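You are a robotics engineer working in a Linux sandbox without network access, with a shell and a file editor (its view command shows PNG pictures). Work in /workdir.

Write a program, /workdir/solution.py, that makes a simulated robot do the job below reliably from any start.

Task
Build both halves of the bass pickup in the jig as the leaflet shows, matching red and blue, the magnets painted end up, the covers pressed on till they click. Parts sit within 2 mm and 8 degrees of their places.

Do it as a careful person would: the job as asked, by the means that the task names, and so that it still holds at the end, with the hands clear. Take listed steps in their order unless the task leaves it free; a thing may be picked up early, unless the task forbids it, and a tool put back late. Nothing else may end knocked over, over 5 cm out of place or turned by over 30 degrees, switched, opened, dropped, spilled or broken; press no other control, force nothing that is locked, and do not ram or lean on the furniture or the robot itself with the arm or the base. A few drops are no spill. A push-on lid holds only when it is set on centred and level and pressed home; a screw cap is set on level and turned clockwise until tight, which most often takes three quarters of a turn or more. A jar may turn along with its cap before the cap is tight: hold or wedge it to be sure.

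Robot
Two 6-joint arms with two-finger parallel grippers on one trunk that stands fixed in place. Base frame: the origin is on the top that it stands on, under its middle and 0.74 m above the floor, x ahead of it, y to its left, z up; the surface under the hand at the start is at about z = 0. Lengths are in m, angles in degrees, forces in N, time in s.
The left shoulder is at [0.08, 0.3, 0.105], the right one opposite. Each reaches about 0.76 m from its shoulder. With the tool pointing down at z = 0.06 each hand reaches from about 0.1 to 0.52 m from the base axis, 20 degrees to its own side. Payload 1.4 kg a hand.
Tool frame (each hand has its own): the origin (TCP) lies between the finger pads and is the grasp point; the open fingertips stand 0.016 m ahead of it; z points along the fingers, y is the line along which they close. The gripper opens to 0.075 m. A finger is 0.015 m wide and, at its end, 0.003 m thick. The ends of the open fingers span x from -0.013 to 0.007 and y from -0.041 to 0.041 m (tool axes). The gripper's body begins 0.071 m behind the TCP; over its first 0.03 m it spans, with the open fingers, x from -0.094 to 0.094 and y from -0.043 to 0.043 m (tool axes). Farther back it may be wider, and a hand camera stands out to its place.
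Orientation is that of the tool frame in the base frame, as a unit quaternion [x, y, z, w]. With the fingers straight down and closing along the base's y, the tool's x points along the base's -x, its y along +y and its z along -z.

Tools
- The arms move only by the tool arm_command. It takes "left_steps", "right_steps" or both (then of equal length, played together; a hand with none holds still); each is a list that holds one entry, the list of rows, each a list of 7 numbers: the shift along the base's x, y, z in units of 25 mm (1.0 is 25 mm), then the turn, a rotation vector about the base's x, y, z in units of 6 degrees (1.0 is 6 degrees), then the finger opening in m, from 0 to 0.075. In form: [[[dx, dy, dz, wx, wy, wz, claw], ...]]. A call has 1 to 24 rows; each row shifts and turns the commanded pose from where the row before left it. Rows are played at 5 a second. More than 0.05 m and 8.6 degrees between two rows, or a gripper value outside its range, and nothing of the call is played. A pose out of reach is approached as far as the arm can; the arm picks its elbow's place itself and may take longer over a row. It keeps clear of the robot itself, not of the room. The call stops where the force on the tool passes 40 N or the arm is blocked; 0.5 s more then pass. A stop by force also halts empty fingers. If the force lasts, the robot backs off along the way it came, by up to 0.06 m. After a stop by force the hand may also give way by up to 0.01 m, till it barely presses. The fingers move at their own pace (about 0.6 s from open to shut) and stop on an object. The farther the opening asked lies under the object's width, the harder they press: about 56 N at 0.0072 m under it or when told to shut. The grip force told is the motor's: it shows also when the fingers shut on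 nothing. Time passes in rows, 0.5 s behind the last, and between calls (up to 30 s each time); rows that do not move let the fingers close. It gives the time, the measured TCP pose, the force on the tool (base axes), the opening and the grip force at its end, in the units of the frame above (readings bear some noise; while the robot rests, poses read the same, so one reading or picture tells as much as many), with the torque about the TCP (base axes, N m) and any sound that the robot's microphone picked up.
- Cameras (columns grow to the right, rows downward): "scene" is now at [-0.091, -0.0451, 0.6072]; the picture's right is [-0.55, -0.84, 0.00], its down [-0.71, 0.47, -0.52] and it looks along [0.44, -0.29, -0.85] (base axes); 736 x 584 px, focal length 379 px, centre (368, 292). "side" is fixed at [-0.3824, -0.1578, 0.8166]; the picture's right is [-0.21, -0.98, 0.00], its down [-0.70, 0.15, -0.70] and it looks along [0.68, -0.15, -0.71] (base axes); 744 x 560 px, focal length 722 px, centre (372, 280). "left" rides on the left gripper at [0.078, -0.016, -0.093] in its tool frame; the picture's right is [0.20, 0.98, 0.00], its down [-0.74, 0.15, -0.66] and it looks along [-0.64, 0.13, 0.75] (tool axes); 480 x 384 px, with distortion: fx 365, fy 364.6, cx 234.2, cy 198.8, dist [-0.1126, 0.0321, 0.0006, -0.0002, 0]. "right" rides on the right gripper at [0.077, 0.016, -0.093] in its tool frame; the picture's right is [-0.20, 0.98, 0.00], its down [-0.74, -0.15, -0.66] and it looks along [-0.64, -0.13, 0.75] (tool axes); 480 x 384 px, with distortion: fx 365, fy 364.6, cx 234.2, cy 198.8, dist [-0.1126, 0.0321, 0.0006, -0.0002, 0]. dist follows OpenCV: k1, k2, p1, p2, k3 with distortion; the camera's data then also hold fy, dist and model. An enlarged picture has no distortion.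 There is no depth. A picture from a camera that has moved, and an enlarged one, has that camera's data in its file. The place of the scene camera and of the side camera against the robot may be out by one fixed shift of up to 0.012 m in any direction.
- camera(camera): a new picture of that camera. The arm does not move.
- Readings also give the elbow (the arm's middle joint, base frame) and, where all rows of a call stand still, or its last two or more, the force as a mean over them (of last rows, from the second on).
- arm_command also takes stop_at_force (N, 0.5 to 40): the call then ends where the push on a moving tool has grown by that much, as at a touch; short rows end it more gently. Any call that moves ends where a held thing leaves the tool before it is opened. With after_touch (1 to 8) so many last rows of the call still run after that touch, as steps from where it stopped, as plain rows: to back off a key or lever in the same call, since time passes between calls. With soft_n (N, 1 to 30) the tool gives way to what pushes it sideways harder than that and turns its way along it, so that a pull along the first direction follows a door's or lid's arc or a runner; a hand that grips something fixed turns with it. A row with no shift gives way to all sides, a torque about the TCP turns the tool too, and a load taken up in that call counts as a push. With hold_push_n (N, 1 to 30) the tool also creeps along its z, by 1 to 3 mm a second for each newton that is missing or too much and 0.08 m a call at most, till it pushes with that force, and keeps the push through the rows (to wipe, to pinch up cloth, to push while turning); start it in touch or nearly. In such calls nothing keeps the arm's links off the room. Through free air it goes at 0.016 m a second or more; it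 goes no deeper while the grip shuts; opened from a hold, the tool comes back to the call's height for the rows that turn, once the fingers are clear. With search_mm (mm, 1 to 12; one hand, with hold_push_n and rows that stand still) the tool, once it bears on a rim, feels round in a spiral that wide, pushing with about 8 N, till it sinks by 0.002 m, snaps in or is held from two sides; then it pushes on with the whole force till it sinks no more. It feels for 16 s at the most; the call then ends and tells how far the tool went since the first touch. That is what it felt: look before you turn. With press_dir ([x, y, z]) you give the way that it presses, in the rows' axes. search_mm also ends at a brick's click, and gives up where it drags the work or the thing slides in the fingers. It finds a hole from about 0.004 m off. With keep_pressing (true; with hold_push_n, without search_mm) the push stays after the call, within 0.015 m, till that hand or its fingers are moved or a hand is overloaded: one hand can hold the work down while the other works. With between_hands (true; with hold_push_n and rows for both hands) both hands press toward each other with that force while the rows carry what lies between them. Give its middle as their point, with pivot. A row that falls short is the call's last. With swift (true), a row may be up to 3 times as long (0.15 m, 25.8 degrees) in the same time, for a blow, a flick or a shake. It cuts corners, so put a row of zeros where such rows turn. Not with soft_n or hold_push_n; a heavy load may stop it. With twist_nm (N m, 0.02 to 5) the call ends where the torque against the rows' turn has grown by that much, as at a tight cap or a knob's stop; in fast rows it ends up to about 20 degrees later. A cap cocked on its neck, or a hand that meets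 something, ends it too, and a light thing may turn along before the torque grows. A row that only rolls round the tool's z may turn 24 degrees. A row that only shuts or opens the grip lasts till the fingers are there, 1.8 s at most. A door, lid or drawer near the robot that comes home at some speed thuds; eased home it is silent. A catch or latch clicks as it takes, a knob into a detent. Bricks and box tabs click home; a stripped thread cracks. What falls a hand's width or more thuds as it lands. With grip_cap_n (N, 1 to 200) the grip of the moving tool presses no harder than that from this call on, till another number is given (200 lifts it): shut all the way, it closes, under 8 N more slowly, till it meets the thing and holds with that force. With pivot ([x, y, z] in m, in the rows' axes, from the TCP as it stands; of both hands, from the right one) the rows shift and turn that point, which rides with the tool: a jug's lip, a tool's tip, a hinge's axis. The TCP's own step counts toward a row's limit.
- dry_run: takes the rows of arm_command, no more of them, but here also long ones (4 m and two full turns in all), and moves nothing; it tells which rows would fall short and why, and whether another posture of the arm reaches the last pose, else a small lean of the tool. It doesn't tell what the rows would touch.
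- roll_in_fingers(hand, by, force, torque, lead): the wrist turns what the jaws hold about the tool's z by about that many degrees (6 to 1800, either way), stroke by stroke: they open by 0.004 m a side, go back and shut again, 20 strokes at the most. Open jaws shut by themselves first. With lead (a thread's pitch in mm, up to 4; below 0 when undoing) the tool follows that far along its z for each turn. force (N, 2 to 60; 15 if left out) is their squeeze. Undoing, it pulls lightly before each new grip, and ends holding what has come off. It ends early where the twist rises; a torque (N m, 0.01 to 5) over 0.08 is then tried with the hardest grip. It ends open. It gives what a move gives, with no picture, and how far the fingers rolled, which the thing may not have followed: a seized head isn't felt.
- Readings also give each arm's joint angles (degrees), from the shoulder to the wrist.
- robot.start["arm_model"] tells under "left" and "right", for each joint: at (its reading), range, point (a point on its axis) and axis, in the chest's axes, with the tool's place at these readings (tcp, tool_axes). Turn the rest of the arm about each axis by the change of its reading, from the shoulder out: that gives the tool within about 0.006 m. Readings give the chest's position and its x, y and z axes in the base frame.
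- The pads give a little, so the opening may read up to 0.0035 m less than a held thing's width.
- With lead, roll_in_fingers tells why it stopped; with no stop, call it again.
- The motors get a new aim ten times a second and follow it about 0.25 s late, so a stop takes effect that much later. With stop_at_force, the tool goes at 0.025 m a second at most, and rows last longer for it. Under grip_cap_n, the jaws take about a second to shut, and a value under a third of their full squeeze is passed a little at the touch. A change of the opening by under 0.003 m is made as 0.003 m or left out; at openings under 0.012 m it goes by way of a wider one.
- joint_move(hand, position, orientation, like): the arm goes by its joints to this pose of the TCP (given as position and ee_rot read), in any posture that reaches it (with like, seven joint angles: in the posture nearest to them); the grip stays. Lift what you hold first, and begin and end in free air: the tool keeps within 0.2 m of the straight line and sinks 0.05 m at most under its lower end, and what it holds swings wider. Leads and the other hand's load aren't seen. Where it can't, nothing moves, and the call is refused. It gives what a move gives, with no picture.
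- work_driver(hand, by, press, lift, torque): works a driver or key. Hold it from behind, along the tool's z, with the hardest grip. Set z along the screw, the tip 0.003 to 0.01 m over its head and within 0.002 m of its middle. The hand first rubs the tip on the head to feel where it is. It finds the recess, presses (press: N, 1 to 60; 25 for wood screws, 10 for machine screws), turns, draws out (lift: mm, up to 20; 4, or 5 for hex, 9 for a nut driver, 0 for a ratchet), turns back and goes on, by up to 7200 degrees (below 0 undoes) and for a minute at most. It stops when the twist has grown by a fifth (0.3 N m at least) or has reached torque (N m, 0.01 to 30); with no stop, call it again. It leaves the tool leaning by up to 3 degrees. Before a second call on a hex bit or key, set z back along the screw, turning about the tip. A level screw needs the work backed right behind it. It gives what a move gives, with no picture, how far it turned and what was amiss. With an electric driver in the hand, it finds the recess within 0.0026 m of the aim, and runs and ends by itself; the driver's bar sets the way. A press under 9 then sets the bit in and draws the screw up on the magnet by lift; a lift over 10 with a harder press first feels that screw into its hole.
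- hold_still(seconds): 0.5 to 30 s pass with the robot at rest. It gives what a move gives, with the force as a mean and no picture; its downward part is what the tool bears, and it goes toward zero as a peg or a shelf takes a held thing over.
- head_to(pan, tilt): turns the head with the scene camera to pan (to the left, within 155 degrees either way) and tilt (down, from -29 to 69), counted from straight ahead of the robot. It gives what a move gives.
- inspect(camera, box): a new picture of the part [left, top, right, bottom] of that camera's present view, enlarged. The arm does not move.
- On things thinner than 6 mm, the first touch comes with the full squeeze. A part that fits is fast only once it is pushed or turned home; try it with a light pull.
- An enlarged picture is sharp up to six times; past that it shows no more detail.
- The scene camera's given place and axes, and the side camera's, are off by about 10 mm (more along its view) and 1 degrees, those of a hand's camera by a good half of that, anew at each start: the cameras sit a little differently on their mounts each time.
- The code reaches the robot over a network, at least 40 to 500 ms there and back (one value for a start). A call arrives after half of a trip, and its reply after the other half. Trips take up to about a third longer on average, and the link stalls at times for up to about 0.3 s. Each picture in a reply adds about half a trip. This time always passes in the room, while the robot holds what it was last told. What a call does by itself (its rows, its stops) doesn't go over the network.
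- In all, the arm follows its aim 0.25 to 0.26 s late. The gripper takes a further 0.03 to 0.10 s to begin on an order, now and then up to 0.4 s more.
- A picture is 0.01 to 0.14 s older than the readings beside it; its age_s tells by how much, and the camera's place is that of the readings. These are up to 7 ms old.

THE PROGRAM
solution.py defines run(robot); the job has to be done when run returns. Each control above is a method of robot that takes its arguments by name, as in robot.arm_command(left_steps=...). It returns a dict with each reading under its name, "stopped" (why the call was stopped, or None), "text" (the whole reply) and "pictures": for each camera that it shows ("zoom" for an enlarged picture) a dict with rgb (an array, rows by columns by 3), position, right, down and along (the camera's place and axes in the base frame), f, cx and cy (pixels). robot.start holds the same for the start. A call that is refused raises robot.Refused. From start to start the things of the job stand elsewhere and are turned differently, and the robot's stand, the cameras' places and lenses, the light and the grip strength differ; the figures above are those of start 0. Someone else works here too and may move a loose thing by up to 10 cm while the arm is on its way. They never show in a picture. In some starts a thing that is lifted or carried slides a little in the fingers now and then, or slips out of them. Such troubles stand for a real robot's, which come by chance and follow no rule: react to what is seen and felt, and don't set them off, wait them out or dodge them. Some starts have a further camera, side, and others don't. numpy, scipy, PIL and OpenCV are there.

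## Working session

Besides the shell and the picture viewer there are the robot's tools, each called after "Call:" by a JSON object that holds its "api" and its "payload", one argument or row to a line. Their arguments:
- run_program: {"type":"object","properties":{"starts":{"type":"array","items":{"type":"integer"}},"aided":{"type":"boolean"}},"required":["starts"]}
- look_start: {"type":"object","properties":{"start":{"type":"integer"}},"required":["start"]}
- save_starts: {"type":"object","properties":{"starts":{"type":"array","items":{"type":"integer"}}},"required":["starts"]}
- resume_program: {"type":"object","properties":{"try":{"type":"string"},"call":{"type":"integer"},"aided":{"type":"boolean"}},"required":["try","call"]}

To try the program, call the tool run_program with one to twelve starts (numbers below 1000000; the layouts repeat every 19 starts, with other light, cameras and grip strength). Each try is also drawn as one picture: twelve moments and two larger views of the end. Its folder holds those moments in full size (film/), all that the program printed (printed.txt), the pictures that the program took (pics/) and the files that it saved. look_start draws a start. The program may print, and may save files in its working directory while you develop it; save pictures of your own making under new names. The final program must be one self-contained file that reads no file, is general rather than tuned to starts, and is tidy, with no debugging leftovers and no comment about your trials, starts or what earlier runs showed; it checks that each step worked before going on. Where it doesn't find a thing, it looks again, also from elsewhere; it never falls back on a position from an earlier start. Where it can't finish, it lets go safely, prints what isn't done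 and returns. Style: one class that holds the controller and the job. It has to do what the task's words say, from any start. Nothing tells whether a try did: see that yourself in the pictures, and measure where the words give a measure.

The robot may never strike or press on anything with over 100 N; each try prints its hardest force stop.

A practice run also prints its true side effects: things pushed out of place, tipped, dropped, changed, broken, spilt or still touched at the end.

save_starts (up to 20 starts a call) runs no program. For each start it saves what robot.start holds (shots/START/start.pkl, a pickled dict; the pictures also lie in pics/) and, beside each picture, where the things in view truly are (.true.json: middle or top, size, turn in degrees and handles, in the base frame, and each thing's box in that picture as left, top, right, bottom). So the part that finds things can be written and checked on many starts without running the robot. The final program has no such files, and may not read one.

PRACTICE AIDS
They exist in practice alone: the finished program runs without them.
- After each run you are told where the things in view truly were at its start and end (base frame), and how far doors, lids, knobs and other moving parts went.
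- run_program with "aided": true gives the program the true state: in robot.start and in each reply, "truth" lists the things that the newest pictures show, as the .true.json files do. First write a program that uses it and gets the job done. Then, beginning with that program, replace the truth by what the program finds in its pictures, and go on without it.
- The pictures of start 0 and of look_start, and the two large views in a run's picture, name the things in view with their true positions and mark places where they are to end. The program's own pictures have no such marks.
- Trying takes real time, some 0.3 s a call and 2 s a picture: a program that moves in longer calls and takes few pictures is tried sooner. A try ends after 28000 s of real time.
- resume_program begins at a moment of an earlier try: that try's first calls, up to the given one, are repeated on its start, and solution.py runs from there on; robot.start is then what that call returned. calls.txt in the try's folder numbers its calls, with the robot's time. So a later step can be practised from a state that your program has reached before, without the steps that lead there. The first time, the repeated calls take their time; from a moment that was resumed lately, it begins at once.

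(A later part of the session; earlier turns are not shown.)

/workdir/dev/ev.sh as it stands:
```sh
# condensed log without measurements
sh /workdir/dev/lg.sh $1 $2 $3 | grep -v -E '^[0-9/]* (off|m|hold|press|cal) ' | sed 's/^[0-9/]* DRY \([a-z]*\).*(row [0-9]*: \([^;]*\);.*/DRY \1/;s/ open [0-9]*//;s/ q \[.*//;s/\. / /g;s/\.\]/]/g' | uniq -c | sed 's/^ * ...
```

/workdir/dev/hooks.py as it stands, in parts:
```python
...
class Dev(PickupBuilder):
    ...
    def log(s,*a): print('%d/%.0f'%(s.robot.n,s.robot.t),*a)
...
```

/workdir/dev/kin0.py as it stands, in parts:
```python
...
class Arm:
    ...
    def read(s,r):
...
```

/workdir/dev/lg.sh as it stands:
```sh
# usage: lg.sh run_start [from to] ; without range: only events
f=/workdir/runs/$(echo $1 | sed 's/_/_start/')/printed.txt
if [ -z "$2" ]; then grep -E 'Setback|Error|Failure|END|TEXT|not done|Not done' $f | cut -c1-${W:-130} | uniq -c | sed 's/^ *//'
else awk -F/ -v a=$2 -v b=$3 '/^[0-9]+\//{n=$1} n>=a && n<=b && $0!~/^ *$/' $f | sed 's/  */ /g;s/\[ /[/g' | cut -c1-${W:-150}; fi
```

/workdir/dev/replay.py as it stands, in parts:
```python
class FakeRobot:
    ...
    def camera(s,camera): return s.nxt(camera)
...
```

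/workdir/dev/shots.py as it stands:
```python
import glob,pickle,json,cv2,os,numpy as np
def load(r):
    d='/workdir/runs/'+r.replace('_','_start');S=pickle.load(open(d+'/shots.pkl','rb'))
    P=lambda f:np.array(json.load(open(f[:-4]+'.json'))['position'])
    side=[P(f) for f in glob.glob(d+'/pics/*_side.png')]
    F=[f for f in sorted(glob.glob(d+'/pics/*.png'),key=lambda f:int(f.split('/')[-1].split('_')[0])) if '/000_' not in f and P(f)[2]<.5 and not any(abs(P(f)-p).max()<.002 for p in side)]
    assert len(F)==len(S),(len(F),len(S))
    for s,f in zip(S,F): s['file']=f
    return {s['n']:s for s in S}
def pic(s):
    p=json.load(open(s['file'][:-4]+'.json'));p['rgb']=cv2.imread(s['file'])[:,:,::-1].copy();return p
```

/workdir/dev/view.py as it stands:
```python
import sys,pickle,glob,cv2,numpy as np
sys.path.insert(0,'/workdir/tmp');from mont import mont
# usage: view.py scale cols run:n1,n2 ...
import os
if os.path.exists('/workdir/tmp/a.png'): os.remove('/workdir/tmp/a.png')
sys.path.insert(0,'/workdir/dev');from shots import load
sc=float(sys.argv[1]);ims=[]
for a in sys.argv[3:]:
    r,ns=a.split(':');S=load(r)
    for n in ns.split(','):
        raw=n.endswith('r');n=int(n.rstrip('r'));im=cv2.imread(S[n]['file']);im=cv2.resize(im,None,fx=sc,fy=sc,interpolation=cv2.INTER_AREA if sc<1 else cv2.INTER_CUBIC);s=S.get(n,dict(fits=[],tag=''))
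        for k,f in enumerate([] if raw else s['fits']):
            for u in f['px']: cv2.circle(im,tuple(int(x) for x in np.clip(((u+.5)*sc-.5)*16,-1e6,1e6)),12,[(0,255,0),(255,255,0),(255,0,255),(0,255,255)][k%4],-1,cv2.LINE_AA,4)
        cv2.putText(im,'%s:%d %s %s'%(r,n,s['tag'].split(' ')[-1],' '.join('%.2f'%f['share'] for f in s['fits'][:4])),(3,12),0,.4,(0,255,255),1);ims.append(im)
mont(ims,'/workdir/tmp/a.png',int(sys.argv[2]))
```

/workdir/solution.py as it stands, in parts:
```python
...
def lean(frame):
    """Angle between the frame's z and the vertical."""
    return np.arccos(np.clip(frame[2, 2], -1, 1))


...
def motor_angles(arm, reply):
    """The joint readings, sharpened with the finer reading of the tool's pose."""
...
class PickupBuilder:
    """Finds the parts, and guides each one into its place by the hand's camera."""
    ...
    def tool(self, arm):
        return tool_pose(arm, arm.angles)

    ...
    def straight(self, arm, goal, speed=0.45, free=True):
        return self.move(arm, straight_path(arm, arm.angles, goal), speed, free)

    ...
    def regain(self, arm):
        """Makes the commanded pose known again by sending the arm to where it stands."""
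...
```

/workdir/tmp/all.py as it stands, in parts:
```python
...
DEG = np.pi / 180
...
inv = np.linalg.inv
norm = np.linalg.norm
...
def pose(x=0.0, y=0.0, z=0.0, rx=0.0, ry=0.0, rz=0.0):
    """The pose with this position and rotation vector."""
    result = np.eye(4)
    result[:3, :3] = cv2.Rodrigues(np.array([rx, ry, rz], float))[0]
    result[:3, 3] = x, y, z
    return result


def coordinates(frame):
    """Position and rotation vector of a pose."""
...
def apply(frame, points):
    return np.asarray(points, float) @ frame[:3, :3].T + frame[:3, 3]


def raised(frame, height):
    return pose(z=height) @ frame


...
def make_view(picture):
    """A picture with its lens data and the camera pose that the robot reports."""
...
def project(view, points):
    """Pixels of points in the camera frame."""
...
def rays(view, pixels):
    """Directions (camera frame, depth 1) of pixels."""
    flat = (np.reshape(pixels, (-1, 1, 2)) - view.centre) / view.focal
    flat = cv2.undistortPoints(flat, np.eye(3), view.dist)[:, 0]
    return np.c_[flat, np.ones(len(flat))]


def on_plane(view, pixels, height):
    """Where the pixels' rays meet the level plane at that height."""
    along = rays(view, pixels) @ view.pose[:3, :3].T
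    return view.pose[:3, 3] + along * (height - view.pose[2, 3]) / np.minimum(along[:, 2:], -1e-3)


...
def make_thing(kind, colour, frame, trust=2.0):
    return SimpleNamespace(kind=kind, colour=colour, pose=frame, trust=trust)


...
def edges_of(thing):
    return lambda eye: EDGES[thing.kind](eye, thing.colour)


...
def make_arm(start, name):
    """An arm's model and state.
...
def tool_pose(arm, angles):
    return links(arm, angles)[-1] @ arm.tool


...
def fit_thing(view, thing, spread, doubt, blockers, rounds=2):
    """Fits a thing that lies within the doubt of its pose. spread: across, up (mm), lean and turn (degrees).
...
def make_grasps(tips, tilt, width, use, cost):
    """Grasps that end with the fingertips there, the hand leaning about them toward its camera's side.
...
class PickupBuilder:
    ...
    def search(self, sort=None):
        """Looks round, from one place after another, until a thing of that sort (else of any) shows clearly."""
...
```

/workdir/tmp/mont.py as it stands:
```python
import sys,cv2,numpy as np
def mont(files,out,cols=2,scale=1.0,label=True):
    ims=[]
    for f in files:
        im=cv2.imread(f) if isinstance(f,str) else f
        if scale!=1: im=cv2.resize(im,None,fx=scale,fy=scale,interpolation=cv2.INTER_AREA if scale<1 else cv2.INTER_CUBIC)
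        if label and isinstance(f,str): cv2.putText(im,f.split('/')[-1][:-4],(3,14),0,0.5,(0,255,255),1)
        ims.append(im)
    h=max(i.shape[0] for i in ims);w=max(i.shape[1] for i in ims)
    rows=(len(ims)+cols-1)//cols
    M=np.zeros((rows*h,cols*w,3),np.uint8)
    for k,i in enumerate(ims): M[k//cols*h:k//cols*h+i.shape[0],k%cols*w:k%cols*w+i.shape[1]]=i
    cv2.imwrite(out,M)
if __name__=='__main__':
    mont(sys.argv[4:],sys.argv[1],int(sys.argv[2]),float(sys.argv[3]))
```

```bash
cd /workdir && W=330 sh dev/ev.sh 023_187 0 230
```

```text
0/0 SEARCH
20/10 found _hol(170,-39,0|1.6) _hol(483,-378,0|1.3) _cov(432,-15,0|1.7) _cov(346,-350,0|1.7) rcoi(258,-286,0|1.8) bcoi(523,-239,0|1.6) _pla(740,-291,0|1.8) _pla(319,157,0|1.7) rmag(159,-26,6|1.6) rmag(370,-62,0|1.7) rmag(263,-33,0|1.7) rmag(178,37,0|1.7) bmag(497,-388,6|1.8) bmag(575,-193,0|1.8) bmag(668,-198,0|1.8) bmag(308,-1
27/40 INSTALL plate red
29/44 hover plate [318.8 156.7 0 ] right direct tilt 18 cost 11
31/44 reloc 0.92 [0.4 0.4 0.2 0 0 0.1] pla z 4.3 true [316, 138, 0, 0] -165.0 0
34/49 reloc 0.86 [-1.1 -1.2 -0.5 0 0 -0.1] pla z 3.8 true [316, 138, 0, 0] -165.0 0
58/82 CHECK 0.82 0.89 0.89 [0.2 -0 -0.2 0 -0 0 ] [-0.5 0.2 0 0 0 -0.2] true [324, -131, 18, 18] 135.0 0
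58/82 INSTALL plate blue
60/89 hover plate [740.2 -290.6 0 ] right RELAY tilt 50 cost 36
62/89 reloc 0.81 [-0.4 -0.1 2.8 0 0 -0 ] pla z 2.8 true [735, -313, 0, 0] -12.0 0
Setback: the way is out of the arm's reach
68/97 hover plate [742.2 -302.2 2.8] right RELAY tilt 50 cost 36
70/97 reloc 0.71 0.81 [-2.5 -0.1 -1.4 0 0 -0.6] pla z -1.4 true [735, -313, 0, 0] -12.0 0
72/102 hover plate [754.1 -304.3 -1.4] right RELAY tilt 50 cost 49
74/102 reloc 0.69 0.80 [-4.2 0.3 -1.6 0 0 -1.2] pla z -1.6 true [735, -313, 0, 0] -12.0 0
78/109 reloc 0.54 0.68 [13.7 -3.5 3.3 0.5 -16.8 -0 ] pla z 1.7 true [735, -313, 0, 0] -12.0 0
Setback: the plate lies otherwise than it seemed
Setback: the plate is out of the hands' reach
83/121 SEARCH
103/128 found _pla(742,-286,0|1.2)
106/162 hover plate [741.9 -285.6 0 ] right RELAY tilt 50 cost 176
108/162 reloc 0.83 [1.4 0.3 3.7 0 0 -0.1] pla z 3.7 true [735, -313, 0, 0] -12.0 0
Setback: the way is out of the arm's reach
114/173 hover plate [742.4 -301.3 3.7] right RELAY tilt 50 cost 36
116/173 reloc 0.84 [-0.6 0.1 2.5 0 0 -0.1] pla z 2.5 true [735, -313, 0, 0] -12.0 0
120/178 reloc 0.47 0.86 [14.9 -8.8 4 0.7 -11.3 -0.8] pla z 6.5 true [735, -313, 0, 0] -12.0 0
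Setback: the plate lies otherwise than it seemed
Setback: the plate is out of the hands' reach
125/192 SEARCH
145/199 found _pla(740,-291,0|0.7) rmag(661,-665,0|1.2)
200/317 found _pla(437,-18,0|1.5) _pla(327,-67,18|1.2) _pla(294,-94,11|1.3)
203/338 hover plate [437.2 -18.3 0 ] right direct tilt 10 cost 6
205/338 reloc 0.11 0.13 [-0 0 0 0 0 -0] pla z 0.0 true [324, -131, 18, 18] 135.0 0
Setback: the plate is not where it was
Setback: the plate is out of the hands' reach
212/360 hover plate [327.5 -66.7 18 ] right direct tilt 18 cost 17
213/360 found _cov(527,-239,0|1.3) rmag(448,-181,18|1.2)
214/360 reloc 0.44 0.43 [0 -0 0 0 0 0] pla z 18.0 true [324, -131, 18, 18] 135.0 0
Setback: the plate is not where it was
218/376 hover plate [740.3 -290.7 0 ] right RELAY tilt 50 cost 176
220/376 reloc 0.78 [2.4 0.5 3.9 0 0 0.2] pla z 3.9 true [735, -313, 0, 0] -12.0 0
224/381 reloc 0.44 0.72 [11.5 -4.3 3.8 0.8 -12.7 -2 ] pla z 7.8 true [735, -313, 0, 0] -12.0 0
Setback: the plate lies otherwise than it seemed
Not done, because there were too many setbacks Still to go in: 1 plate(s), 2 coil(s), 8 magnet(s), 2 cover(s).
229/395 END built 1 real 624 cpu 194
```

```bash
cd /workdir && python3 dev/view.py 0.7 3 023_187:61r,62,78 023_187:116,120,224; W=200 sh dev/lg.sh 023_187 58 84;  W=200 sh dev/lg.sh 023_168 55 135
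```

```text
58/82 CHECK 0.82 0.89 0.89 [0.2 -0. -0.2 0. -0. 0. ] [-0.5 0.2 0. 0. 0. -0.2] true [324, -131, 18, 18] 135.0 0
58/82 INSTALL plate blue
60/89 hover plate [740.2 -290.6 0. ] right RELAY tilt 50 open 52 cost 36 q [1. 62. 34. 35. 100. 8.]
62/89 reloc 0.81 [-0.4 -0.1 2.8 0. 0. -0. ] pla z 2.8 true [735, -313, 0, 0] -12.0 0
Setback: the way is out of the arm's reach
68/97 hover plate [742.2 -302.2 2.8] right RELAY tilt 50 open 52 cost 36 q [0. 63. 31. 36. 99. 8.]
70/97 reloc 0.71 0.81 [-2.5 -0.1 -1.4 0. 0. -0.6] pla z -1.4 true [735, -313, 0, 0] -12.0 0
72/102 hover plate [754.1 -304.3 -1.4] right RELAY tilt 50 open 52 cost 49 q [1. 63. 32. 35. 100. 8.]
74/102 reloc 0.69 0.80 [-4.2 0.3 -1.6 0. 0. -1.2] pla z -1.6 true [735, -313, 0, 0] -12.0 0
78/109 reloc 0.54 0.68 [13.7 -3.5 3.3 0.5 -16.8 -0. ] pla z 1.7 true [735, -313, 0, 0] -12.0 0
Setback: the plate lies otherwise than it seemed
Setback: the plate is out of the hands' reach
83/121 SEARCH
56/99 m 0.78 0.82 [0.4 -0.1 6.3 -0.5 -0. -0.1] F [0.1 -0.7 0. ] true [324, -131, 24, 25] 135.0 1
60/105 m 0.74 0.86 [0.2 0.3 -0.3 -0.3 -0.2 0.1] F [1.6 0.7 0.8] true [324, -131, 18, 18] 135.0 0
63/110 CHECK 0.83 0.89 0.89 [0.4 -0.1 -0.4 0.2 -0.1 0. ] [-0.4 0.3 0. 0. 0. -0. ] true [324, -131, 18, 18] 135.0 0
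63/110 INSTALL plate blue
65/118 off [5.2 0.4 13.7] travel
65/118 hover plate [724.3 -306.4 0. ] right RELAY tilt 46 open 60 cost 167 q [0. 64. 27. 42. 99. 9.]
67/118 reloc 0.83 [-0.2 -0.2 0.1 0. 0. -0. ] pla z 4.2 true [735, -313, 0, 0] -12.0 0
Setback: the plate is out of the hands' reach
69/127 SEARCH
70/133 off [-5.9 2.9 4.9] park
88/134 found _pla(656,-265,0|1.8)
90/177 hover plate [656.4 -264.6 0. ] right RELAY tilt 35 open 52 cost 40 q [5. 55. 39. 52. 101. 16.]
92/177 reloc 0.79 [-0.5 0.1 2.4 0. 0. -0. ] pla z 2.4 true [668, -271, 0, 0] -13.0 0
94/182 off [1.9 -1.7 7.1] straight
97/186 reloc 0.79 [1.2 -0.2 0.3 0. 0. 0. ] pla z 2.7 true [668, -271, 0, 0] -13.0 0
106/203 hold 0.83 [0.6 -0.3 -0. 0.4 -1. 0.6] gap 29.1
110/212 hold 0.88 [0.6 -0. 1.2 -0. 1.9 -0.2] gap 29.1
119/229 touch 2 steps -4.8 F [-0.6 -0.3 3.3] lean 35 load 0.2
121/233 put down [260.6 41.1 0. ]
123/238 hover plate [260.6 41.1 0. ] right direct tilt 0 open 52 cost 0 q [56. 41. 61. 78. 91. 1.]
125/238 reloc 0.82 [-0. 0. 1.8 0. 0. -0.1] pla z 1.8 true [267, 29, 0, 0] 55.0 0
128/243 reloc 0.86 [-0.8 0.8 -0.4 0. 0. 0.2] pla z 1.4 true [267, 29, 0, 0] 55.0 0
```

View /workdir/tmp/a.png

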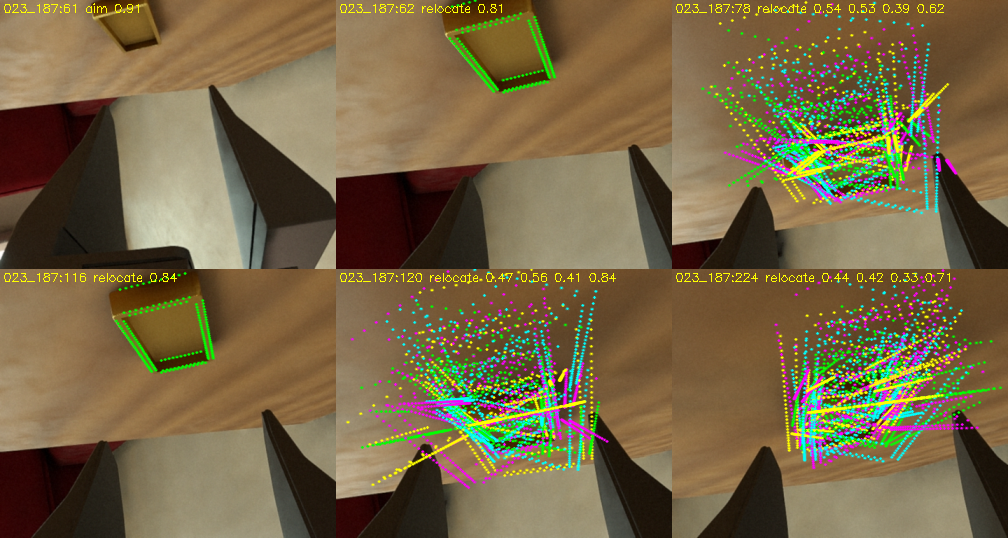

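```bash
cd /workdir && cat > tmp/t2.py <<'E'
exec(open('/workdir/dev/tools.py').read())
from shots import load,pic
st=pickle.load(open(sorted(glob.glob('/workdir/shots/*/start.pkl'))[0],'rb'))
arm=make_arm(st,'right');print(arm.limits/DEG,arm.points)
for tilt in (35,41,44,46,48,50):
    out=[]
    for q2 in (35,30,25,20,15):
        g=make_grasps(pose(0,0,2.5+6*np.sin(tilt*DEG)),tilt,30,'x',0)[0].tool
        def f(x):
            T=tool_pose(arm,np.radians([0,x[0],q2,x[1],90,0]))@inv(g);return [T[2,3],coordinates(T)[4]*100]
        x=least_squares(f,[65,40]).x;out.append((tool_pose(arm,np.radians([0,x[0],q2,x[1],90,0]))@inv(g))[0,3]-80)
    print(tilt,np.array(out),'cam',(g@arm.mount)[2,3].round(1))
S=load('023_187')
for n in (62,70,74,78,108,116,120,220,224):
    s=S[n];f=s['fits'][0];v=make_view(pic(s));v.pose=s['cam']
    g=max((fit_thing(v,make_thing('plate',None,raised(f['guess'],z)),(12,8,2,5),4,s['fingers']) for z in (-6,0,6)),key=lambda f:f.merit)
    print(n,f['guess'][:3,3],'%.2f'%f['share'],g.pose[:3,3],coordinates(g.pose)[3:]/DEG,'%.2f %.2f'%(g.share,g.in_sight),'cam',v.pose[:3,3])
E
python3 tmp/t2.py; grep ' cal ' runs/023_start187/printed.txt | head -2 | tail -1;python3 dev/view.py 0.7 3 023_187:78r,120r,224r
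```

```text
[[-148.  173.]
 [ -88.  118.]
 [   2.  175.]
 [ -88.   88.]
 [   2.  178.]
 [-118.  118.]] [[  60.  -300.    64.1]
 [  80.  -299.8  105. ]
 [ 194.  -298.6  343.2]
 [ 445.4 -296.   362.8]
 [ 484.4 -295.6  288.5]
 [ 444.6 -295.4  253.5]]
35 [598.78 602.59 605.39 607.17 607.94] cam 51.5
41 [626.1  629.88 632.66 634.43 635.19] cam 38.7
44 [639.32 643.09 645.86 647.62 648.38] cam 32.2
46 [647.93 651.69 654.45 656.22 656.97] cam 27.8
48 [656.36 660.11 662.87 664.62 665.38] cam 23.4
50 [664.58 668.33 671.08 672.83 673.58] cam 18.9
62 [ 741.83 -302.15    0.  ] 0.81 [ 741.93 -302.07    2.87] [ -1.26   1.21 168.16] 0.82 0.95 cam [ 592.79 -244.69   79.25]
70 [ 751.72 -303.86    0.  ] 0.71 [ 754.43 -304.41   -1.62] [ -0.4   -0.53 168.02] 0.72 0.93 cam [ 594.47 -254.63   79.98]
74 [ 750.97 -305.48    0.  ] 0.69 [ 755.47 -306.76   -1.8 ] [  0.44   0.48 167.63] 0.70 0.96 cam [ 595.64 -252.63   76.54]
78 [ 755.03 -306.56   -1.59] 0.54 [ 752.74 -305.45    7.1 ] [  3.24   0.6  167.69] 0.61 1.00 cam [ 612.   -256.7    37.39]
108 [ 743.81 -301.28    0.  ] 0.83 [ 741.67 -301.33    3.96] [ -1.45   1.57 168.58] 0.84 0.93 cam [ 588.88 -294.64   75.6 ]
116 [ 741.26 -301.68    0.  ] 0.84 [ 741.46 -301.75    2.63] [ -1.09   0.99 168.17] 0.84 1.00 cam [ 594.27 -254.64   72.88]
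120 [ 741.82 -301.85    2.47] 0.47 [ 758.33 -305.82    8.01] [ -3.4    0.91 168.47] 0.76 1.00 cam [ 609.   -257.3    39.38]
220 [ 743.57 -301.9     0.  ] 0.78 [ 741.19 -301.91    3.89] [ -1.29   1.49 168.48] 0.80 0.93 cam [ 586.61 -293.15   76.4 ]
224 [ 741.13 -301.92    3.92] 0.44 [ 746.26 -301.68   12.54] [ -3.19   1.98 168.46] 0.86 1.00 cam [ 601.22 -302.92   44.64]
27/40  cal right 2 0.94 [-1.  -0.  -0.4 -2.9 -0.7 -1.3] [-8.8 20.2 -0. ] [ 72.8  16.2 -96.3]
```

View /workdir/tmp/a.png

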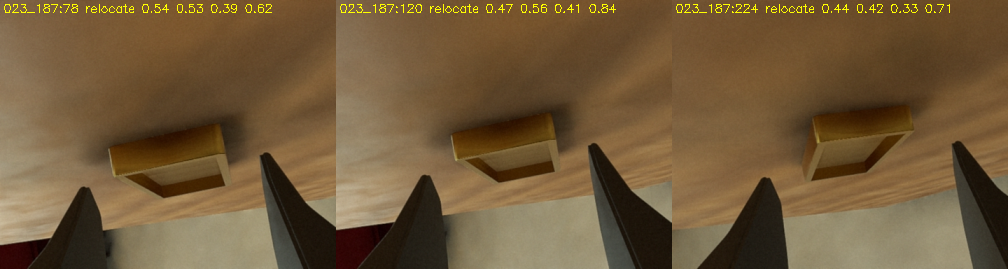

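```bash
cd /workdir && cat > tmp/t3.py <<'E'
exec(open('/workdir/dev/tools.py').read())
from shots import load,pic
def over(s,items,sc=1.):
    v=make_view(pic(s));v.pose=s['cam'];im=cv2.resize(cv2.imread(s['file']),None,fx=sc,fy=sc)
    for k,t in enumerate(items):
        P=apply(t.pose,edges_of(t)(apply(inv(t.pose),v.pose[:3,3]))[:,:3])
        for u in project(v,apply(inv(v.pose),P)): cv2.circle(im,tuple(int(x) for x in ((u+.5)*sc-.5)*16),12,[(0,255,0),(255,255,0),(255,0,255)][k%3],-1,cv2.LINE_AA,4)
    return im
S=load('023_187');ims=[]
for n in (120,224):
    s=S[n];f=s['fits'][0];v=make_view(pic(s));v.pose=s['cam']
    g=max((fit_thing(v,make_thing('plate',None,raised(f['guess'],z)),(12,8,2,5),4,s['fingers']) for z in (-6,0,6)),key=lambda f:f.merit)
    ims.append(over(s,[make_thing('plate',None,f['guess']),make_thing('plate',None,g.pose)],1.6)[180:500,180:680])
mont(ims,'/workdir/tmp/a.png',2)
M=pickle.load(open('/workdir/runs/023_start187/moves.pkl','rb'))
for m in M:
    if 216<=m['n']<=224: print(m['n'],m['by'][-1],m['q1']/DEG,(m['plays'][-1][0][-1]-m['plays'][-1][1])/DEG)
import re
for f in sorted(glob.glob('/workdir/runs/0[12][9023]*/printed.txt')):
    t=open(f).read();c=re.search(r'cal (\w+) 2 \S+ \[(.*?)\] \[(.*?)\] \[(.*?)\]',t);h=re.search(r'hover coil \[(.*?)\].*\n(?:.*\n)*?.*true \[(.*?)\]',t)
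    if c and h and '/01[023]' not in f:
        a=lambda x:np.array(x.replace(',',' ').split(),float)
        print(f.split('/')[-2][-3:],c[1][0],(a(h[1])[:2]-a(h[2])[:2]-a(c[3])[:2]).round(),a(c[2])[3],end='; ')
E
python3 tmp/t3.py
```

```text
217 travel [-2.7  62.27 34.37 34.06 80.98 -7.43] [-0.3   1.07 -1.01 -0.55 -0.45 -0.59]
221 straight [-3.55 71.45 22.93 36.46 80.56 -8.09] [-0.27  0.67  0.72 -0.62 -0.4  -0.29]
222 nudge [-3.57 70.74 24.96 35.05 80.53 -8.08] [-0.25  1.95 -1.26  0.57 -0.37 -0.3 ]
133 r [ 0. -1.] 0.2; 135 r [-7.  4.] 1.6; 136 r [14.  0.] -3.5; 137 l [ 3. -2.] -0.8; 140 r [-3.  6.] 1.0; 143 r [-2.  1.] 0.4; 144 r [-7.  1.] 0.9; 145 l [-5. 17.] 1.6; 147 r [ 3. -4.] -0.2; 148 l [ 3. -1.] -0.1; 145 l [-5. 17.] 1.7; 800 r [-6.  4.] 1.4; 801 r [17. -2.] -3.6; 803 l [16. -5.] -4.2; 804 r [6. 2.] -0.9; 805 r [-4.  6.] 1.2; 815 l [4. 2.] -0.1; 816 r [13. -5.] -2.1; 168 r [16. -4.] -3.1; 169 l [ 1. -3.] -0.1; 170 r [ 8. -1.] -1.7; 179 l [ 7. 10.] -0.5; 188 l [1. 2.] -0.2; 189 r [ 9. -5.] -1.6; 
```

View /workdir/tmp/a.png

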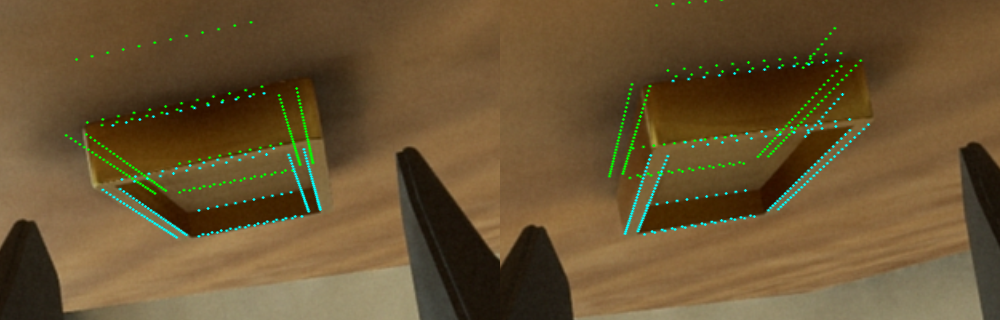

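```bash
cd /workdir && sed -n '3,8p' tmp/t3.py >> dev/tools.py && sed -i 's/^def over(s,items/from shots import load,pic\ndef sview(s):\n    v=make_view(pic(s));v.pose=s["cam"];return v\ndef over(s,items/' dev/tools.py && cat > tmp/t3.py <<'E'
exec(open('/workdir/dev/tools.py').read())
S=load('023_187');ims=[]
for n in (116,220):
    s=S[n];f=s['fits'][0]
    ims.append(over(s,[make_thing('plate',None,f['pose'])],1.8)[0:320,180:680])
mont(ims,'/workdir/tmp/a.png',2)
for n in (116,120,220,224):
    s=S[n];v=make_view(pic(s));print(n,v.pose[:3,3],s['cam'][:3,3],coordinates(inv(v.pose)@s['cam'])*U,pic(s)['age_s'],s['t'])
E
python3 tmp/t3.py; grep -E '^ *2(1[7-9]|2[0-4])\b' runs/023_start187/calls.txt | cut -c1-100
```

```text
116 [ 593.2 -263.4   64. ] [ 594.27 -254.64   72.88] [ 9.76  7.46 -2.42 -2.78  1.3   1.51] 0.092 172.8
120 [ 607.1 -268.8   29.5] [ 609.   -257.3    39.38] [12.7   8.05 -2.7  -3.09  1.66  1.58] 0.105 178.2
220 [ 585.1 -304.9   66.9] [ 586.61 -293.15   76.4 ] [13.18  7.45  1.16 -3.35  1.57  0.17] 0.089 376.1
224 [ 597.5 -313.9   31.9] [ 601.22 -302.92   44.64] [12.95 10.96  2.97 -4.17  1.75  0.13] 0.104 381.3
217 371.1 s dry_run
218 376.1 s arm_command
219 376.2 s camera
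220 376.8 s inspect
221 377.3 s dry_run
222 379.7 s arm_command
223 381.3 s arm_command
224 381.4 s inspect
```

View /workdir/tmp/a.png

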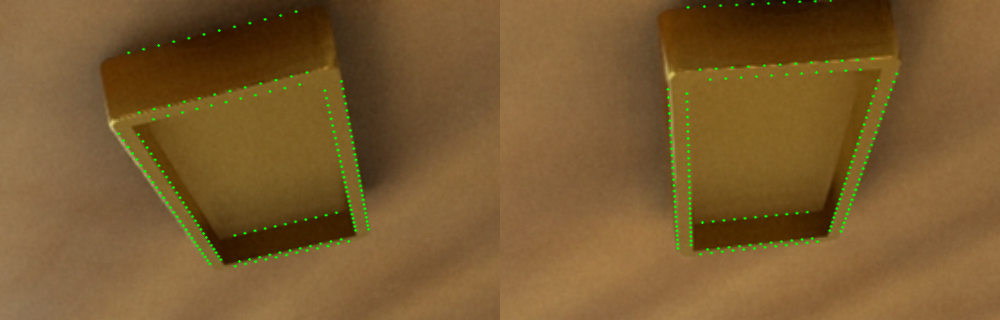

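```bash
cd /workdir && cat > tmp/t3.py <<'E'
exec(open('/workdir/dev/tools.py').read())
S=load('023_187');ims=[]
for n in (116,120,220,224):
    s=S[n];v=sview(s);g=np.log(v.rgb[...,2]+5)-np.log(v.rgb[...,0]+5);w=v.size[0];out=[]
    for c in (int(w*.5),int(w*.6)):
        d=cv2.blur(g,(5,1))[:,c];d=d[4:]-d[:-4];r=d[200:].argmax()+202
        a=rays(v,np.array([[c,r]],float))[0]@v.pose[:3,:3].T;out+=[on_plane(v,np.array([[c,r]],float),3)[0,:2],round(np.degrees(np.arcsin(a[2]/norm(a))),1)]
    print(n,out)
    T=s['truth'];print([ (t['name'],t['centre']) for t in T if 'plate' in t['name']])
M=pickle.load(open('/workdir/runs/023_start187/moves.pkl','rb'))
for m in M:
    if 70<=m['n']<=78 or 112<=m['n']<=120: print(m['n'],m['by'][-1],'q',m['q1']/DEG,'want',m['path'][-1]/DEG,'lead',(m['plays'][-1][0][-1]-m['plays'][-1][1])/DEG)
E
python3 tmp/t3.py
```

```text
116 [array([ 986.76, -402.44]), np.float64(-9.5), array([1016.71, -373.09]), np.float64(-9.0)]
[('base plate', [0.324, -0.131, 0.022]), ('base plate', [0.735, -0.313, 0.004])]
120 [array([ 896.2 , -360.84]), np.float64(-6.8), array([ 901.2 , -335.01]), np.float64(-6.9)]
[('base plate', [0.324, -0.131, 0.022]), ('base plate', [0.735, -0.313, 0.004])]
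220 [array([1055.24, -349.73]), np.float64(-8.8), array([1090.77, -310.7 ]), np.float64(-8.3)]
[('base plate', [0.324, -0.131, 0.022]), ('base plate', [0.735, -0.313, 0.004])]
224 [array([ 908.69, -309.37]), np.float64(-7.7), array([ 880.21, -284.12]), np.float64(-8.5)]
[('base plate', [0.324, -0.131, 0.022]), ('base plate', [0.735, -0.313, 0.004])]
71 travel q [ 0.7  63.31 32.33 34.96 99.84  8.3 ] want [ 0.54 63.45 32.45 34.77 99.53  8.1 ] lead [ 0.11  1.72  0.45 -0.75  0.17  0.23]
75 straight q [ 0.31 72.6  23.53 35.63 99.77  8.13] want [ 0.09 71.84 24.38 34.44 99.47  8.05] lead [-0.3   0.38  0.12 -0.37 -0.63 -0.48]
76 nudge q [ 0.29 72.68 22.78 35.07 99.79  8.14] want [ 0.31 72.27 23.53 34.91 99.77  8.13] lead [-0.29 -1.29  0.85 -0.75 -0.64 -0.48]
113 travel q [ 0.47 65.34 29.04 37.47 98.75  7.68] want [ 0.45 64.51 29.21 36.88 99.08  7.7 ] lead [ 0.19 -1.5   0.57 -1.1   0.65  0.4 ]
117 straight q [ 0.21 70.63 23.74 34.37 99.13  7.75] want [ 0.2  71.66 23.83 35.14 99.23  7.84] lead [-0.17  1.75 -0.55  0.    0.5   0.46]
118 nudge q [ 0.22 71.73 24.17 35.12 99.16  7.79] want [ 0.21 71.68 23.74 35.25 99.13  7.75] lead [-0.18  0.87 -0.96  0.72  0.47  0.42]
```

```bash
cd /workdir && cat > dev/probe3.py <<'E'

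np.set_printoptions(precision=1,suppress=True,linewidth=200)
def run(robot):
    s=PickupBuilder(SimpleNamespace(start=pickle.loads(START),**{k:getattr(robot,k) for k in 'Refused arm_command camera inspect hold_still joint_move dry_run'.split()}))
    arm=s.arms[1];P=[pose(751,-322,0,rz=168*DEG)]
    def snap(tag):
        r=robot.camera(camera='right');v=make_view(r['pictures']['right'])
        g=max((fit_thing(v,make_thing('plate',None,raised(P[0],z)),(12,8,2,5),5,[],0) for z in range(-24,13,4)),key=lambda f:f.merit)
        g=fit_thing(v,make_thing('plate',None,g.pose),(12,8,4,5),1,[])
        print(tag,'%.1f'%r['t'],r.get('right_joint angles'),v.pose[:3,3],'plate',coordinates(g.pose)[:3],'%.1f %.2f'%(lean(g.pose)/DEG,g.share),r.get('right_contact_force'))
    for i in range(3): snap('still')
    r=robot.hold_still(seconds=1);arm.command=motor_angles(arm,r);arm.opening=52.;s.regain(arm);snap('regain')
    T=s.tool(arm)
    for dx,dz in ((-4,0),(-10,0),(-20,0),(-20,15),(-20,30),(-8,15),(-3,0),(0,-5)):
        s.straight(arm,pose(dx,0,dz)@T,0.3);snap('%d %d'%(dx,dz))
E
python3 - <<'E'
import pickle,glob
st=pickle.load(open(sorted(glob.glob('/workdir/shots/*/start.pkl'))[0],'rb'))
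for k,p in st['pictures'].items(): p['rgb']=__import__('numpy').broadcast_to(p['rgb'][:1,:1],p['rgb'].shape)
src=''.join(open(f).read() for f in sorted(glob.glob('/workdir/src/[a-y]_*.py')))
import zlib
open('/workdir/solution.py','w').write(src+'\nimport pickle,zlib\nSTART=zlib.decompress(%r)\n'%zlib.compress(pickle.dumps(st))+open('/workdir/dev/probe3.py').read())
E
```

```text
(no output)
```

Call:
{"api": "resume_program", "payload": {
  "try": "023_start187",
  "call": 77,
  "aided": true
}}

```text
start 187: the program crashed; ended at 109 s after 1 calls; force stops 0; side effects: none; picture: runs/024_start187/film.png
truly, at the start (base frame, m): base plate middle [0.316, 0.138, 0.004], turned -165.0 degrees; red coil middle [0.25, -0.301, 0.007], turned -31.0 degrees; red magnet middle [0.173, 0.021, 0.009], turned -121.0 degrees; red magnet middle [0.154, -0.042, 0.015], turned -49.0 degrees; red magnet middle [0.258, -0.05, 0.009], turned 27.0 degrees; red magnet middle [0.364, -0.08, 0.009], turned 93.0 degrees; base plate middle [0.735, -0.313, 0.004], turned -12.0 degrees; blue coil middle [0.517, -0.258, 0.007], turned 54.0 degrees; blue magnet middle [0.301, -0.215, 0.009], turned -149.0 degrees; blue magnet middle [0.568, -0.213, 0.009], turned -178.0 degrees; blue magnet middle [0.662, -0.219, 0.009], turned 58.0 degrees; pickup cover middle [0.426, -0.034, 0.006], turned 5.0 degrees; pickup cover middle [0.338, -0.367, 0.006], turned -97.0 degrees; magnet holder middle [0.476, -0.396, 0.006], turned -37.0 degrees; magnet holder middle [0.165, -0.055, 0.006], turned -49.0 degrees; pickup leaflet middle [0.601, 0.018, 0.133], turned -46.0 degrees
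truly, at the end (base frame, m): base plate middle [0.324, -0.131, 0.022], turned 135.0 degrees; red coil middle [0.25, -0.301, 0.007], turned -31.0 degrees; red magnet middle [0.173, 0.021, 0.009], turned -121.0 degrees; red magnet middle [0.154, -0.042, 0.015], turned -49.0 degrees; red magnet middle [0.258, -0.05, 0.009], turned 27.0 degrees; red magnet middle [0.364, -0.08, 0.009], turned 93.0 degrees; base plate middle [0.735, -0.313, 0.004], turned -12.0 degrees; blue coil middle [0.517, -0.258, 0.007], turned 54.0 degrees; blue magnet middle [0.301, -0.215, 0.009], turned -149.0 degrees; blue magnet middle [0.568, -0.213, 0.009], turned -178.0 degrees; blue magnet middle [0.662, -0.219, 0.009], turned 58.0 degrees; pickup cover middle [0.426, -0.034, 0.006], turned 5.0 degrees; pickup cover middle [0.338, -0.367, 0.006], turned -97.0 degrees; magnet holder middle [0.476, -0.396, 0.006], turned -37.0 degrees; pickup leaflet middle [0.601, 0.018, 0.133], turned -46.0 degrees
Traceback (most recent call last):
  File "solution.py", line 1693, in run
    for i in range(3): snap('still')
                       ~~~~^^^^^^^^^
  File "solution.py", line 1692, in snap
    print(tag,'%.1f'%r['t'],r.get('right_joint angles'),v.pose[:3,3],'plate',coordinates(g.pose)[:3],'%.1f %.2f'%(lean(g.pose)/DEG,g.share),r.get('right_contact_force'))
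                     ~^^^^^
KeyError: 't'
```

```bash
cd /workdir && sed -i "s/print(tag,'%.1f'%r\['t'\],r.get('right_joint angles'),/print(tag,arm.motors\/DEG,(arm.command-arm.motors)[1:4]\/DEG,s.tool(arm)[:3,3],/;s/r.get('right_contact_force'))/arm.force)/" solution.py
```

```text
(no output)
```

Call:
{"api": "resume_program", "payload": {
  "try": "023_start187",
  "call": 77
}}

```text
start 187: the program crashed; ended at 109 s after 1 calls; force stops 0; side effects: none; picture: runs/025_start187/film.png
truly, at the start (base frame, m): base plate middle [0.316, 0.138, 0.004], turned -165.0 degrees; red coil middle [0.25, -0.301, 0.007], turned -31.0 degrees; red magnet middle [0.173, 0.021, 0.009], turned -121.0 degrees; red magnet middle [0.154, -0.042, 0.015], turned -49.0 degrees; red magnet middle [0.258, -0.05, 0.009], turned 27.0 degrees; red magnet middle [0.364, -0.08, 0.009], turned 93.0 degrees; base plate middle [0.735, -0.313, 0.004], turned -12.0 degrees; blue coil middle [0.517, -0.258, 0.007], turned 54.0 degrees; blue magnet middle [0.301, -0.215, 0.009], turned -149.0 degrees; blue magnet middle [0.568, -0.213, 0.009], turned -178.0 degrees; blue magnet middle [0.662, -0.219, 0.009], turned 58.0 degrees; pickup cover middle [0.426, -0.034, 0.006], turned 5.0 degrees; pickup cover middle [0.338, -0.367, 0.006], turned -97.0 degrees; magnet holder middle [0.476, -0.396, 0.006], turned -37.0 degrees; magnet holder middle [0.165, -0.055, 0.006], turned -49.0 degrees; pickup leaflet middle [0.601, 0.018, 0.133], turned -46.0 degrees
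truly, at the end (base frame, m): base plate middle [0.324, -0.131, 0.022], turned 135.0 degrees; red coil middle [0.25, -0.301, 0.007], turned -31.0 degrees; red magnet middle [0.173, 0.021, 0.009], turned -121.0 degrees; red magnet middle [0.154, -0.042, 0.015], turned -49.0 degrees; red magnet middle [0.258, -0.05, 0.009], turned 27.0 degrees; red magnet middle [0.364, -0.08, 0.009], turned 93.0 degrees; base plate middle [0.735, -0.313, 0.004], turned -12.0 degrees; blue coil middle [0.517, -0.258, 0.007], turned 54.0 degrees; blue magnet middle [0.301, -0.215, 0.009], turned -149.0 degrees; blue magnet middle [0.568, -0.213, 0.009], turned -178.0 degrees; blue magnet middle [0.662, -0.219, 0.009], turned 58.0 degrees; pickup cover middle [0.426, -0.034, 0.006], turned 5.0 degrees; pickup cover middle [0.338, -0.367, 0.006], turned -97.0 degrees; magnet holder middle [0.476, -0.396, 0.006], turned -37.0 degrees; pickup leaflet middle [0.601, 0.018, 0.133], turned -46.0 degrees
Traceback (most recent call last):
  File "solution.py", line 1693, in run
    for i in range(3): snap('still')
                       ~~~~^^^^^^^^^
  File "solution.py", line 1692, in snap
    print(tag,arm.motors/DEG,(arm.command-arm.motors)[1:4]/DEG,s.tool(arm)[:3,3],v.pose[:3,3],'plate',coordinates(g.pose)[:3],'%.1f %.2f'%(lean(g.pose)/DEG,g.share),arm.force)
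                                                                                                                                                                     ^^^^^^^^^
AttributeError: 'types.SimpleNamespace' object has no attribute 'force'
```

```bash
cd /workdir && sed 's/  */ /g' runs/025_start187/printed.txt | head -20
```

```text
Traceback (most recent call last):
 File "solution.py", line 1693, in run
 for i in range(3): snap('still')
 ~~~~^^^^^^^^^
 File "solution.py", line 1692, in snap
 print(tag,arm.motors/DEG,(arm.command-arm.motors)[1:4]/DEG,s.tool(arm)[:3,3],v.pose[:3,3],'plate',coordinates(g.pose)[:3],'%.1f %.2f'%(lean(g.pose)/DEG,g.share),arm.force)
 ^^^^^^^^^
AttributeError: 'types.SimpleNamespace' object has no attribute 'force'
```

```bash
cd /workdir && sed -i "s/    arm=s.arms\[1\];P=/    arm=s.arms[1];arm.force=0;P=/" solution.py && python3 - <<'E'
import runpy,pickle,glob,types,numpy as np
st=pickle.load(open(sorted(glob.glob('/workdir/shots/*/start.pkl'))[0],'rb'));st['text']='';st['stopped']=None
class R:
    Refused=KeyError
    def __getattr__(s,n): return lambda **k:st
try: runpy.run_path('solution.py')['run'](R())
except Exception as e: print(repr(e))
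E
```

```text
still [ 0.6 25.6 73.7 81.1 89.   1.1] [0. 0. 0.] [ 399.6 -292.8  122.9] [ 323.6 -277.3  216.5] plate [ 746.7 -320.9   -3.2] 2.5 0.50 0
still [ 0.6 25.6 73.7 81.1 89.   1.1] [0. 0. 0.] [ 399.6 -292.8  122.9] [ 323.6 -277.3  216.5] plate [ 746.7 -320.9   -3.2] 2.5 0.50 0
still [ 0.6 25.6 73.7 81.1 89.   1.1] [0. 0. 0.] [ 399.6 -292.8  122.9] [ 323.6 -277.3  216.5] plate [ 746.7 -320.9   -3.2] 2.5 0.50 0
regain [ 0.6 25.6 73.7 81.1 89.   1.1] [0. 0. 0.] [ 399.6 -292.7  122.9] [ 323.6 -277.3  216.5] plate [ 746.7 -320.9   -3.2] 2.5 0.50 [0.4 0.  0.7]
-4 0 [ 0.6 25.6 73.7 81.1 89.   1.1] [-1.7  2.  -0.9] [ 399.2 -292.7  122.8] [ 323.6 -277.3  216.5] plate [ 746.7 -320.9   -3.2] 2.5 0.50 [0.4 0.  0.7]
Setback('the right arm fell short of its goal')
```

Call:
{"api": "resume_program", "payload": {
  "try": "023_start187",
  "call": 77
}}

```text
start 187: the program ran to its end; ended at 141 s after 23 calls; force stops 0; side effects: none; picture: runs/026_start187/film.png
truly, at the start (base frame, m): base plate middle [0.316, 0.138, 0.004], turned -165.0 degrees; red coil middle [0.25, -0.301, 0.007], turned -31.0 degrees; red magnet middle [0.173, 0.021, 0.009], turned -121.0 degrees; red magnet middle [0.154, -0.042, 0.015], turned -49.0 degrees; red magnet middle [0.258, -0.05, 0.009], turned 27.0 degrees; red magnet middle [0.364, -0.08, 0.009], turned 93.0 degrees; base plate middle [0.735, -0.313, 0.004], turned -12.0 degrees; blue coil middle [0.517, -0.258, 0.007], turned 54.0 degrees; blue magnet middle [0.301, -0.215, 0.009], turned -149.0 degrees; blue magnet middle [0.568, -0.213, 0.009], turned -178.0 degrees; blue magnet middle [0.662, -0.219, 0.009], turned 58.0 degrees; pickup cover middle [0.426, -0.034, 0.006], turned 5.0 degrees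; pickup cover middle [0.338, -0.367, 0.006], turned -97.0 degrees; magnet holder middle [0.476, -0.396, 0.006], turned -37.0 degrees; magnet holder middle [0.165, -0.055, 0.006], turned -49.0 degrees; pickup leaflet middle [0.601, 0.018, 0.133], turned -46.0 degrees
truly, at the end (base frame, m): base plate middle [0.324, -0.131, 0.022], turned 135.0 degrees; red coil middle [0.25, -0.301, 0.007], turned -31.0 degrees; red magnet middle [0.173, 0.021, 0.009], turned -121.0 degrees; red magnet middle [0.154, -0.042, 0.015], turned -49.0 degrees; red magnet middle [0.258, -0.05, 0.009], turned 27.0 degrees; red magnet middle [0.364, -0.08, 0.009], turned 93.0 degrees; base plate middle [0.735, -0.313, 0.004], turned -12.0 degrees; blue coil middle [0.517, -0.258, 0.007], turned 54.0 degrees; blue magnet middle [0.301, -0.215, 0.009], turned -149.0 degrees; blue magnet middle [0.568, -0.213, 0.009], turned -178.0 degrees; blue magnet middle [0.662, -0.219, 0.009], turned 58.0 degrees; pickup cover middle [0.426, -0.034, 0.006], turned 5.0 degrees; pickup cover middle [0.338, -0.367, 0.006], turned -97.0 degrees; magnet holder middle [0.476, -0.396, 0.006], turned -37.0 degrees; pickup leaflet middle [0.601, 0.018, 0.133], turned -46.0 degrees
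still [ 0.6 25.6 73.7 81.1 89.   1.1] [0. 0. 0.] [ 399.6 -292.8  122.9] [ 609.8 -268.4   25.2] plate [ 762.  -319.4   -0.1] 6.2 0.91 0
still [ 0.6 25.6 73.7 81.1 89.   1.1] [0. 0. 0.] [ 399.6 -292.8  122.9] [ 608.2 -268.3   23. ] plate [ 764.6 -324.4   -4.1] 6.5 0.90 0
still [ 0.6 25.6 73.7 81.1 89.   1.1] [0. 0. 0.] [ 399.6 -292.8  122.9] [ 608.2 -268.4   23.1] plate [ 760.4 -333.4   -4. ] 6.6 0.92 0
regain [  1.1  72.7  24.5  37.8 100.4   9.4] [-0.1 -0.2 -0.1] [ 721.  -309.7   12.3] [ 607.9 -267.7   22.1] plate [ 740.7 -323.4   -3.4] 7.0 0.87 [-0.5  0.3 -0.7]
-4 0 [  1.1  68.6  33.6  32.4 100.5   9.4] [-0.1 -1.5  1.4] [ 718.5 -309.4   10. ] [ 603.9 -268.    17.4] plate [ 742.5 -323.8   -6.3] 6.1 0.93 [-2.1 -0.2 -0.8]
-10 0 [  1.   66.1  38.8  29.1 100.3   9.5] [-1.1  0.2  1.4] [ 716.4 -309.8    9.6] [ 601.7 -268.6   16.2] plate [ 748.  -320.4  -16.7] 3.1 0.67 [ 4.9 -0.3  1.1]
-20 0 [  1.3  61.7  47.4  25.1 100.6   9.5] [-1.2  0.2  1.3] [ 705.8 -310.3    9.5] [ 590.9 -266.3   16.1] plate [ 746.4 -325.    -8.6] 5.8 0.88 [ 5.6 -0.1  0.6]
-20 15 [  1.4  61.8  44.6  29.3 100.4   9.5] [-1.8 -0.8  1. ] [ 701.  -309.5   15.8] [ 586.8 -265.7   26.3] plate [ 735.4 -311.8  -14.8] 3.3 0.71 [ 0.8 -0.2 -0.4]
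-20 30 [  1.4  61.2  40.7  33.2 100.4   9.5] [-1.5 -0.4  0.7] [ 702.2 -309.3   40.6] [ 587.8 -265.4   49.9] plate [ 746.9 -315.   -19.3] 2.4 0.85 [ 1.3 -0.1 -0.1]
-8 15 [  1.1  66.2  33.   35.7 100.4   9.4] [ 1.6 -1.4  0.6] [ 712.1 -308.4   32.6] [ 597.8 -268.    40.4] plate [ 747.6 -317.8  -19.4] 2.1 0.73 [-4.7  0.8  0.8]
-3 0 [  0.9  69.3  30.3  35.5 100.1   9.4] [ 1.5 -1.  -0.7] [ 716.3 -309.6   17. ] [ 602.7 -269.4   25.4] plate [ 737.6 -315.2  -14.8] 3.2 0.76 [-2.8 -0.2  0.4]
0 -5 [  1.2  71.6  26.7  36.7 100.4   9.4] [ 1.6 -0.8  0.2] [ 720.3 -310.7   13.2] [ 606.  -266.7   21.1] plate [ 758.8 -319.5  -19.3] 2.0 0.67 [ 0.   0.6 -0.5]
```

```bash
cd /workdir && sed 's/  */ /g' runs/026_start187/printed.txt | head -20
```

```text
still [ 0.6 25.6 73.7 81.1 89. 1.1] [0. 0. 0.] [ 399.6 -292.8 122.9] [ 609.8 -268.4 25.2] plate [ 762. -319.4 -0.1] 6.2 0.91 0
still [ 0.6 25.6 73.7 81.1 89. 1.1] [0. 0. 0.] [ 399.6 -292.8 122.9] [ 608.2 -268.3 23. ] plate [ 764.6 -324.4 -4.1] 6.5 0.90 0
still [ 0.6 25.6 73.7 81.1 89. 1.1] [0. 0. 0.] [ 399.6 -292.8 122.9] [ 608.2 -268.4 23.1] plate [ 760.4 -333.4 -4. ] 6.6 0.92 0
regain [ 1.1 72.7 24.5 37.8 100.4 9.4] [-0.1 -0.2 -0.1] [ 721. -309.7 12.3] [ 607.9 -267.7 22.1] plate [ 740.7 -323.4 -3.4] 7.0 0.87 [-0.5 0.3 -0.7]
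-4 0 [ 1.1 68.6 33.6 32.4 100.5 9.4] [-0.1 -1.5 1.4] [ 718.5 -309.4 10. ] [ 603.9 -268. 17.4] plate [ 742.5 -323.8 -6.3] 6.1 0.93 [-2.1 -0.2 -0.8]
-10 0 [ 1. 66.1 38.8 29.1 100.3 9.5] [-1.1 0.2 1.4] [ 716.4 -309.8 9.6] [ 601.7 -268.6 16.2] plate [ 748. -320.4 -16.7] 3.1 0.67 [ 4.9 -0.3 1.1]
-20 0 [ 1.3 61.7 47.4 25.1 100.6 9.5] [-1.2 0.2 1.3] [ 705.8 -310.3 9.5] [ 590.9 -266.3 16.1] plate [ 746.4 -325. -8.6] 5.8 0.88 [ 5.6 -0.1 0.6]
-20 15 [ 1.4 61.8 44.6 29.3 100.4 9.5] [-1.8 -0.8 1. ] [ 701. -309.5 15.8] [ 586.8 -265.7 26.3] plate [ 735.4 -311.8 -14.8] 3.3 0.71 [ 0.8 -0.2 -0.4]
-20 30 [ 1.4 61.2 40.7 33.2 100.4 9.5] [-1.5 -0.4 0.7] [ 702.2 -309.3 40.6] [ 587.8 -265.4 49.9] plate [ 746.9 -315. -19.3] 2.4 0.85 [ 1.3 -0.1 -0.1]
-8 15 [ 1.1 66.2 33. 35.7 100.4 9.4] [ 1.6 -1.4 0.6] [ 712.1 -308.4 32.6] [ 597.8 -268. 40.4] plate [ 747.6 -317.8 -19.4] 2.1 0.73 [-4.7 0.8 0.8]
-3 0 [ 0.9 69.3 30.3 35.5 100.1 9.4] [ 1.5 -1. -0.7] [ 716.3 -309.6 17. ] [ 602.7 -269.4 25.4] plate [ 737.6 -315.2 -14.8] 3.2 0.76 [-2.8 -0.2 0.4]
0 -5 [ 1.2 71.6 26.7 36.7 100.4 9.4] [ 1.6 -0.8 0.2] [ 720.3 -310.7 13.2] [ 606. -266.7 21.1] plate [ 758.8 -319.5 -19.3] 2.0 0.67 [ 0. 0.6 -0.5]
```

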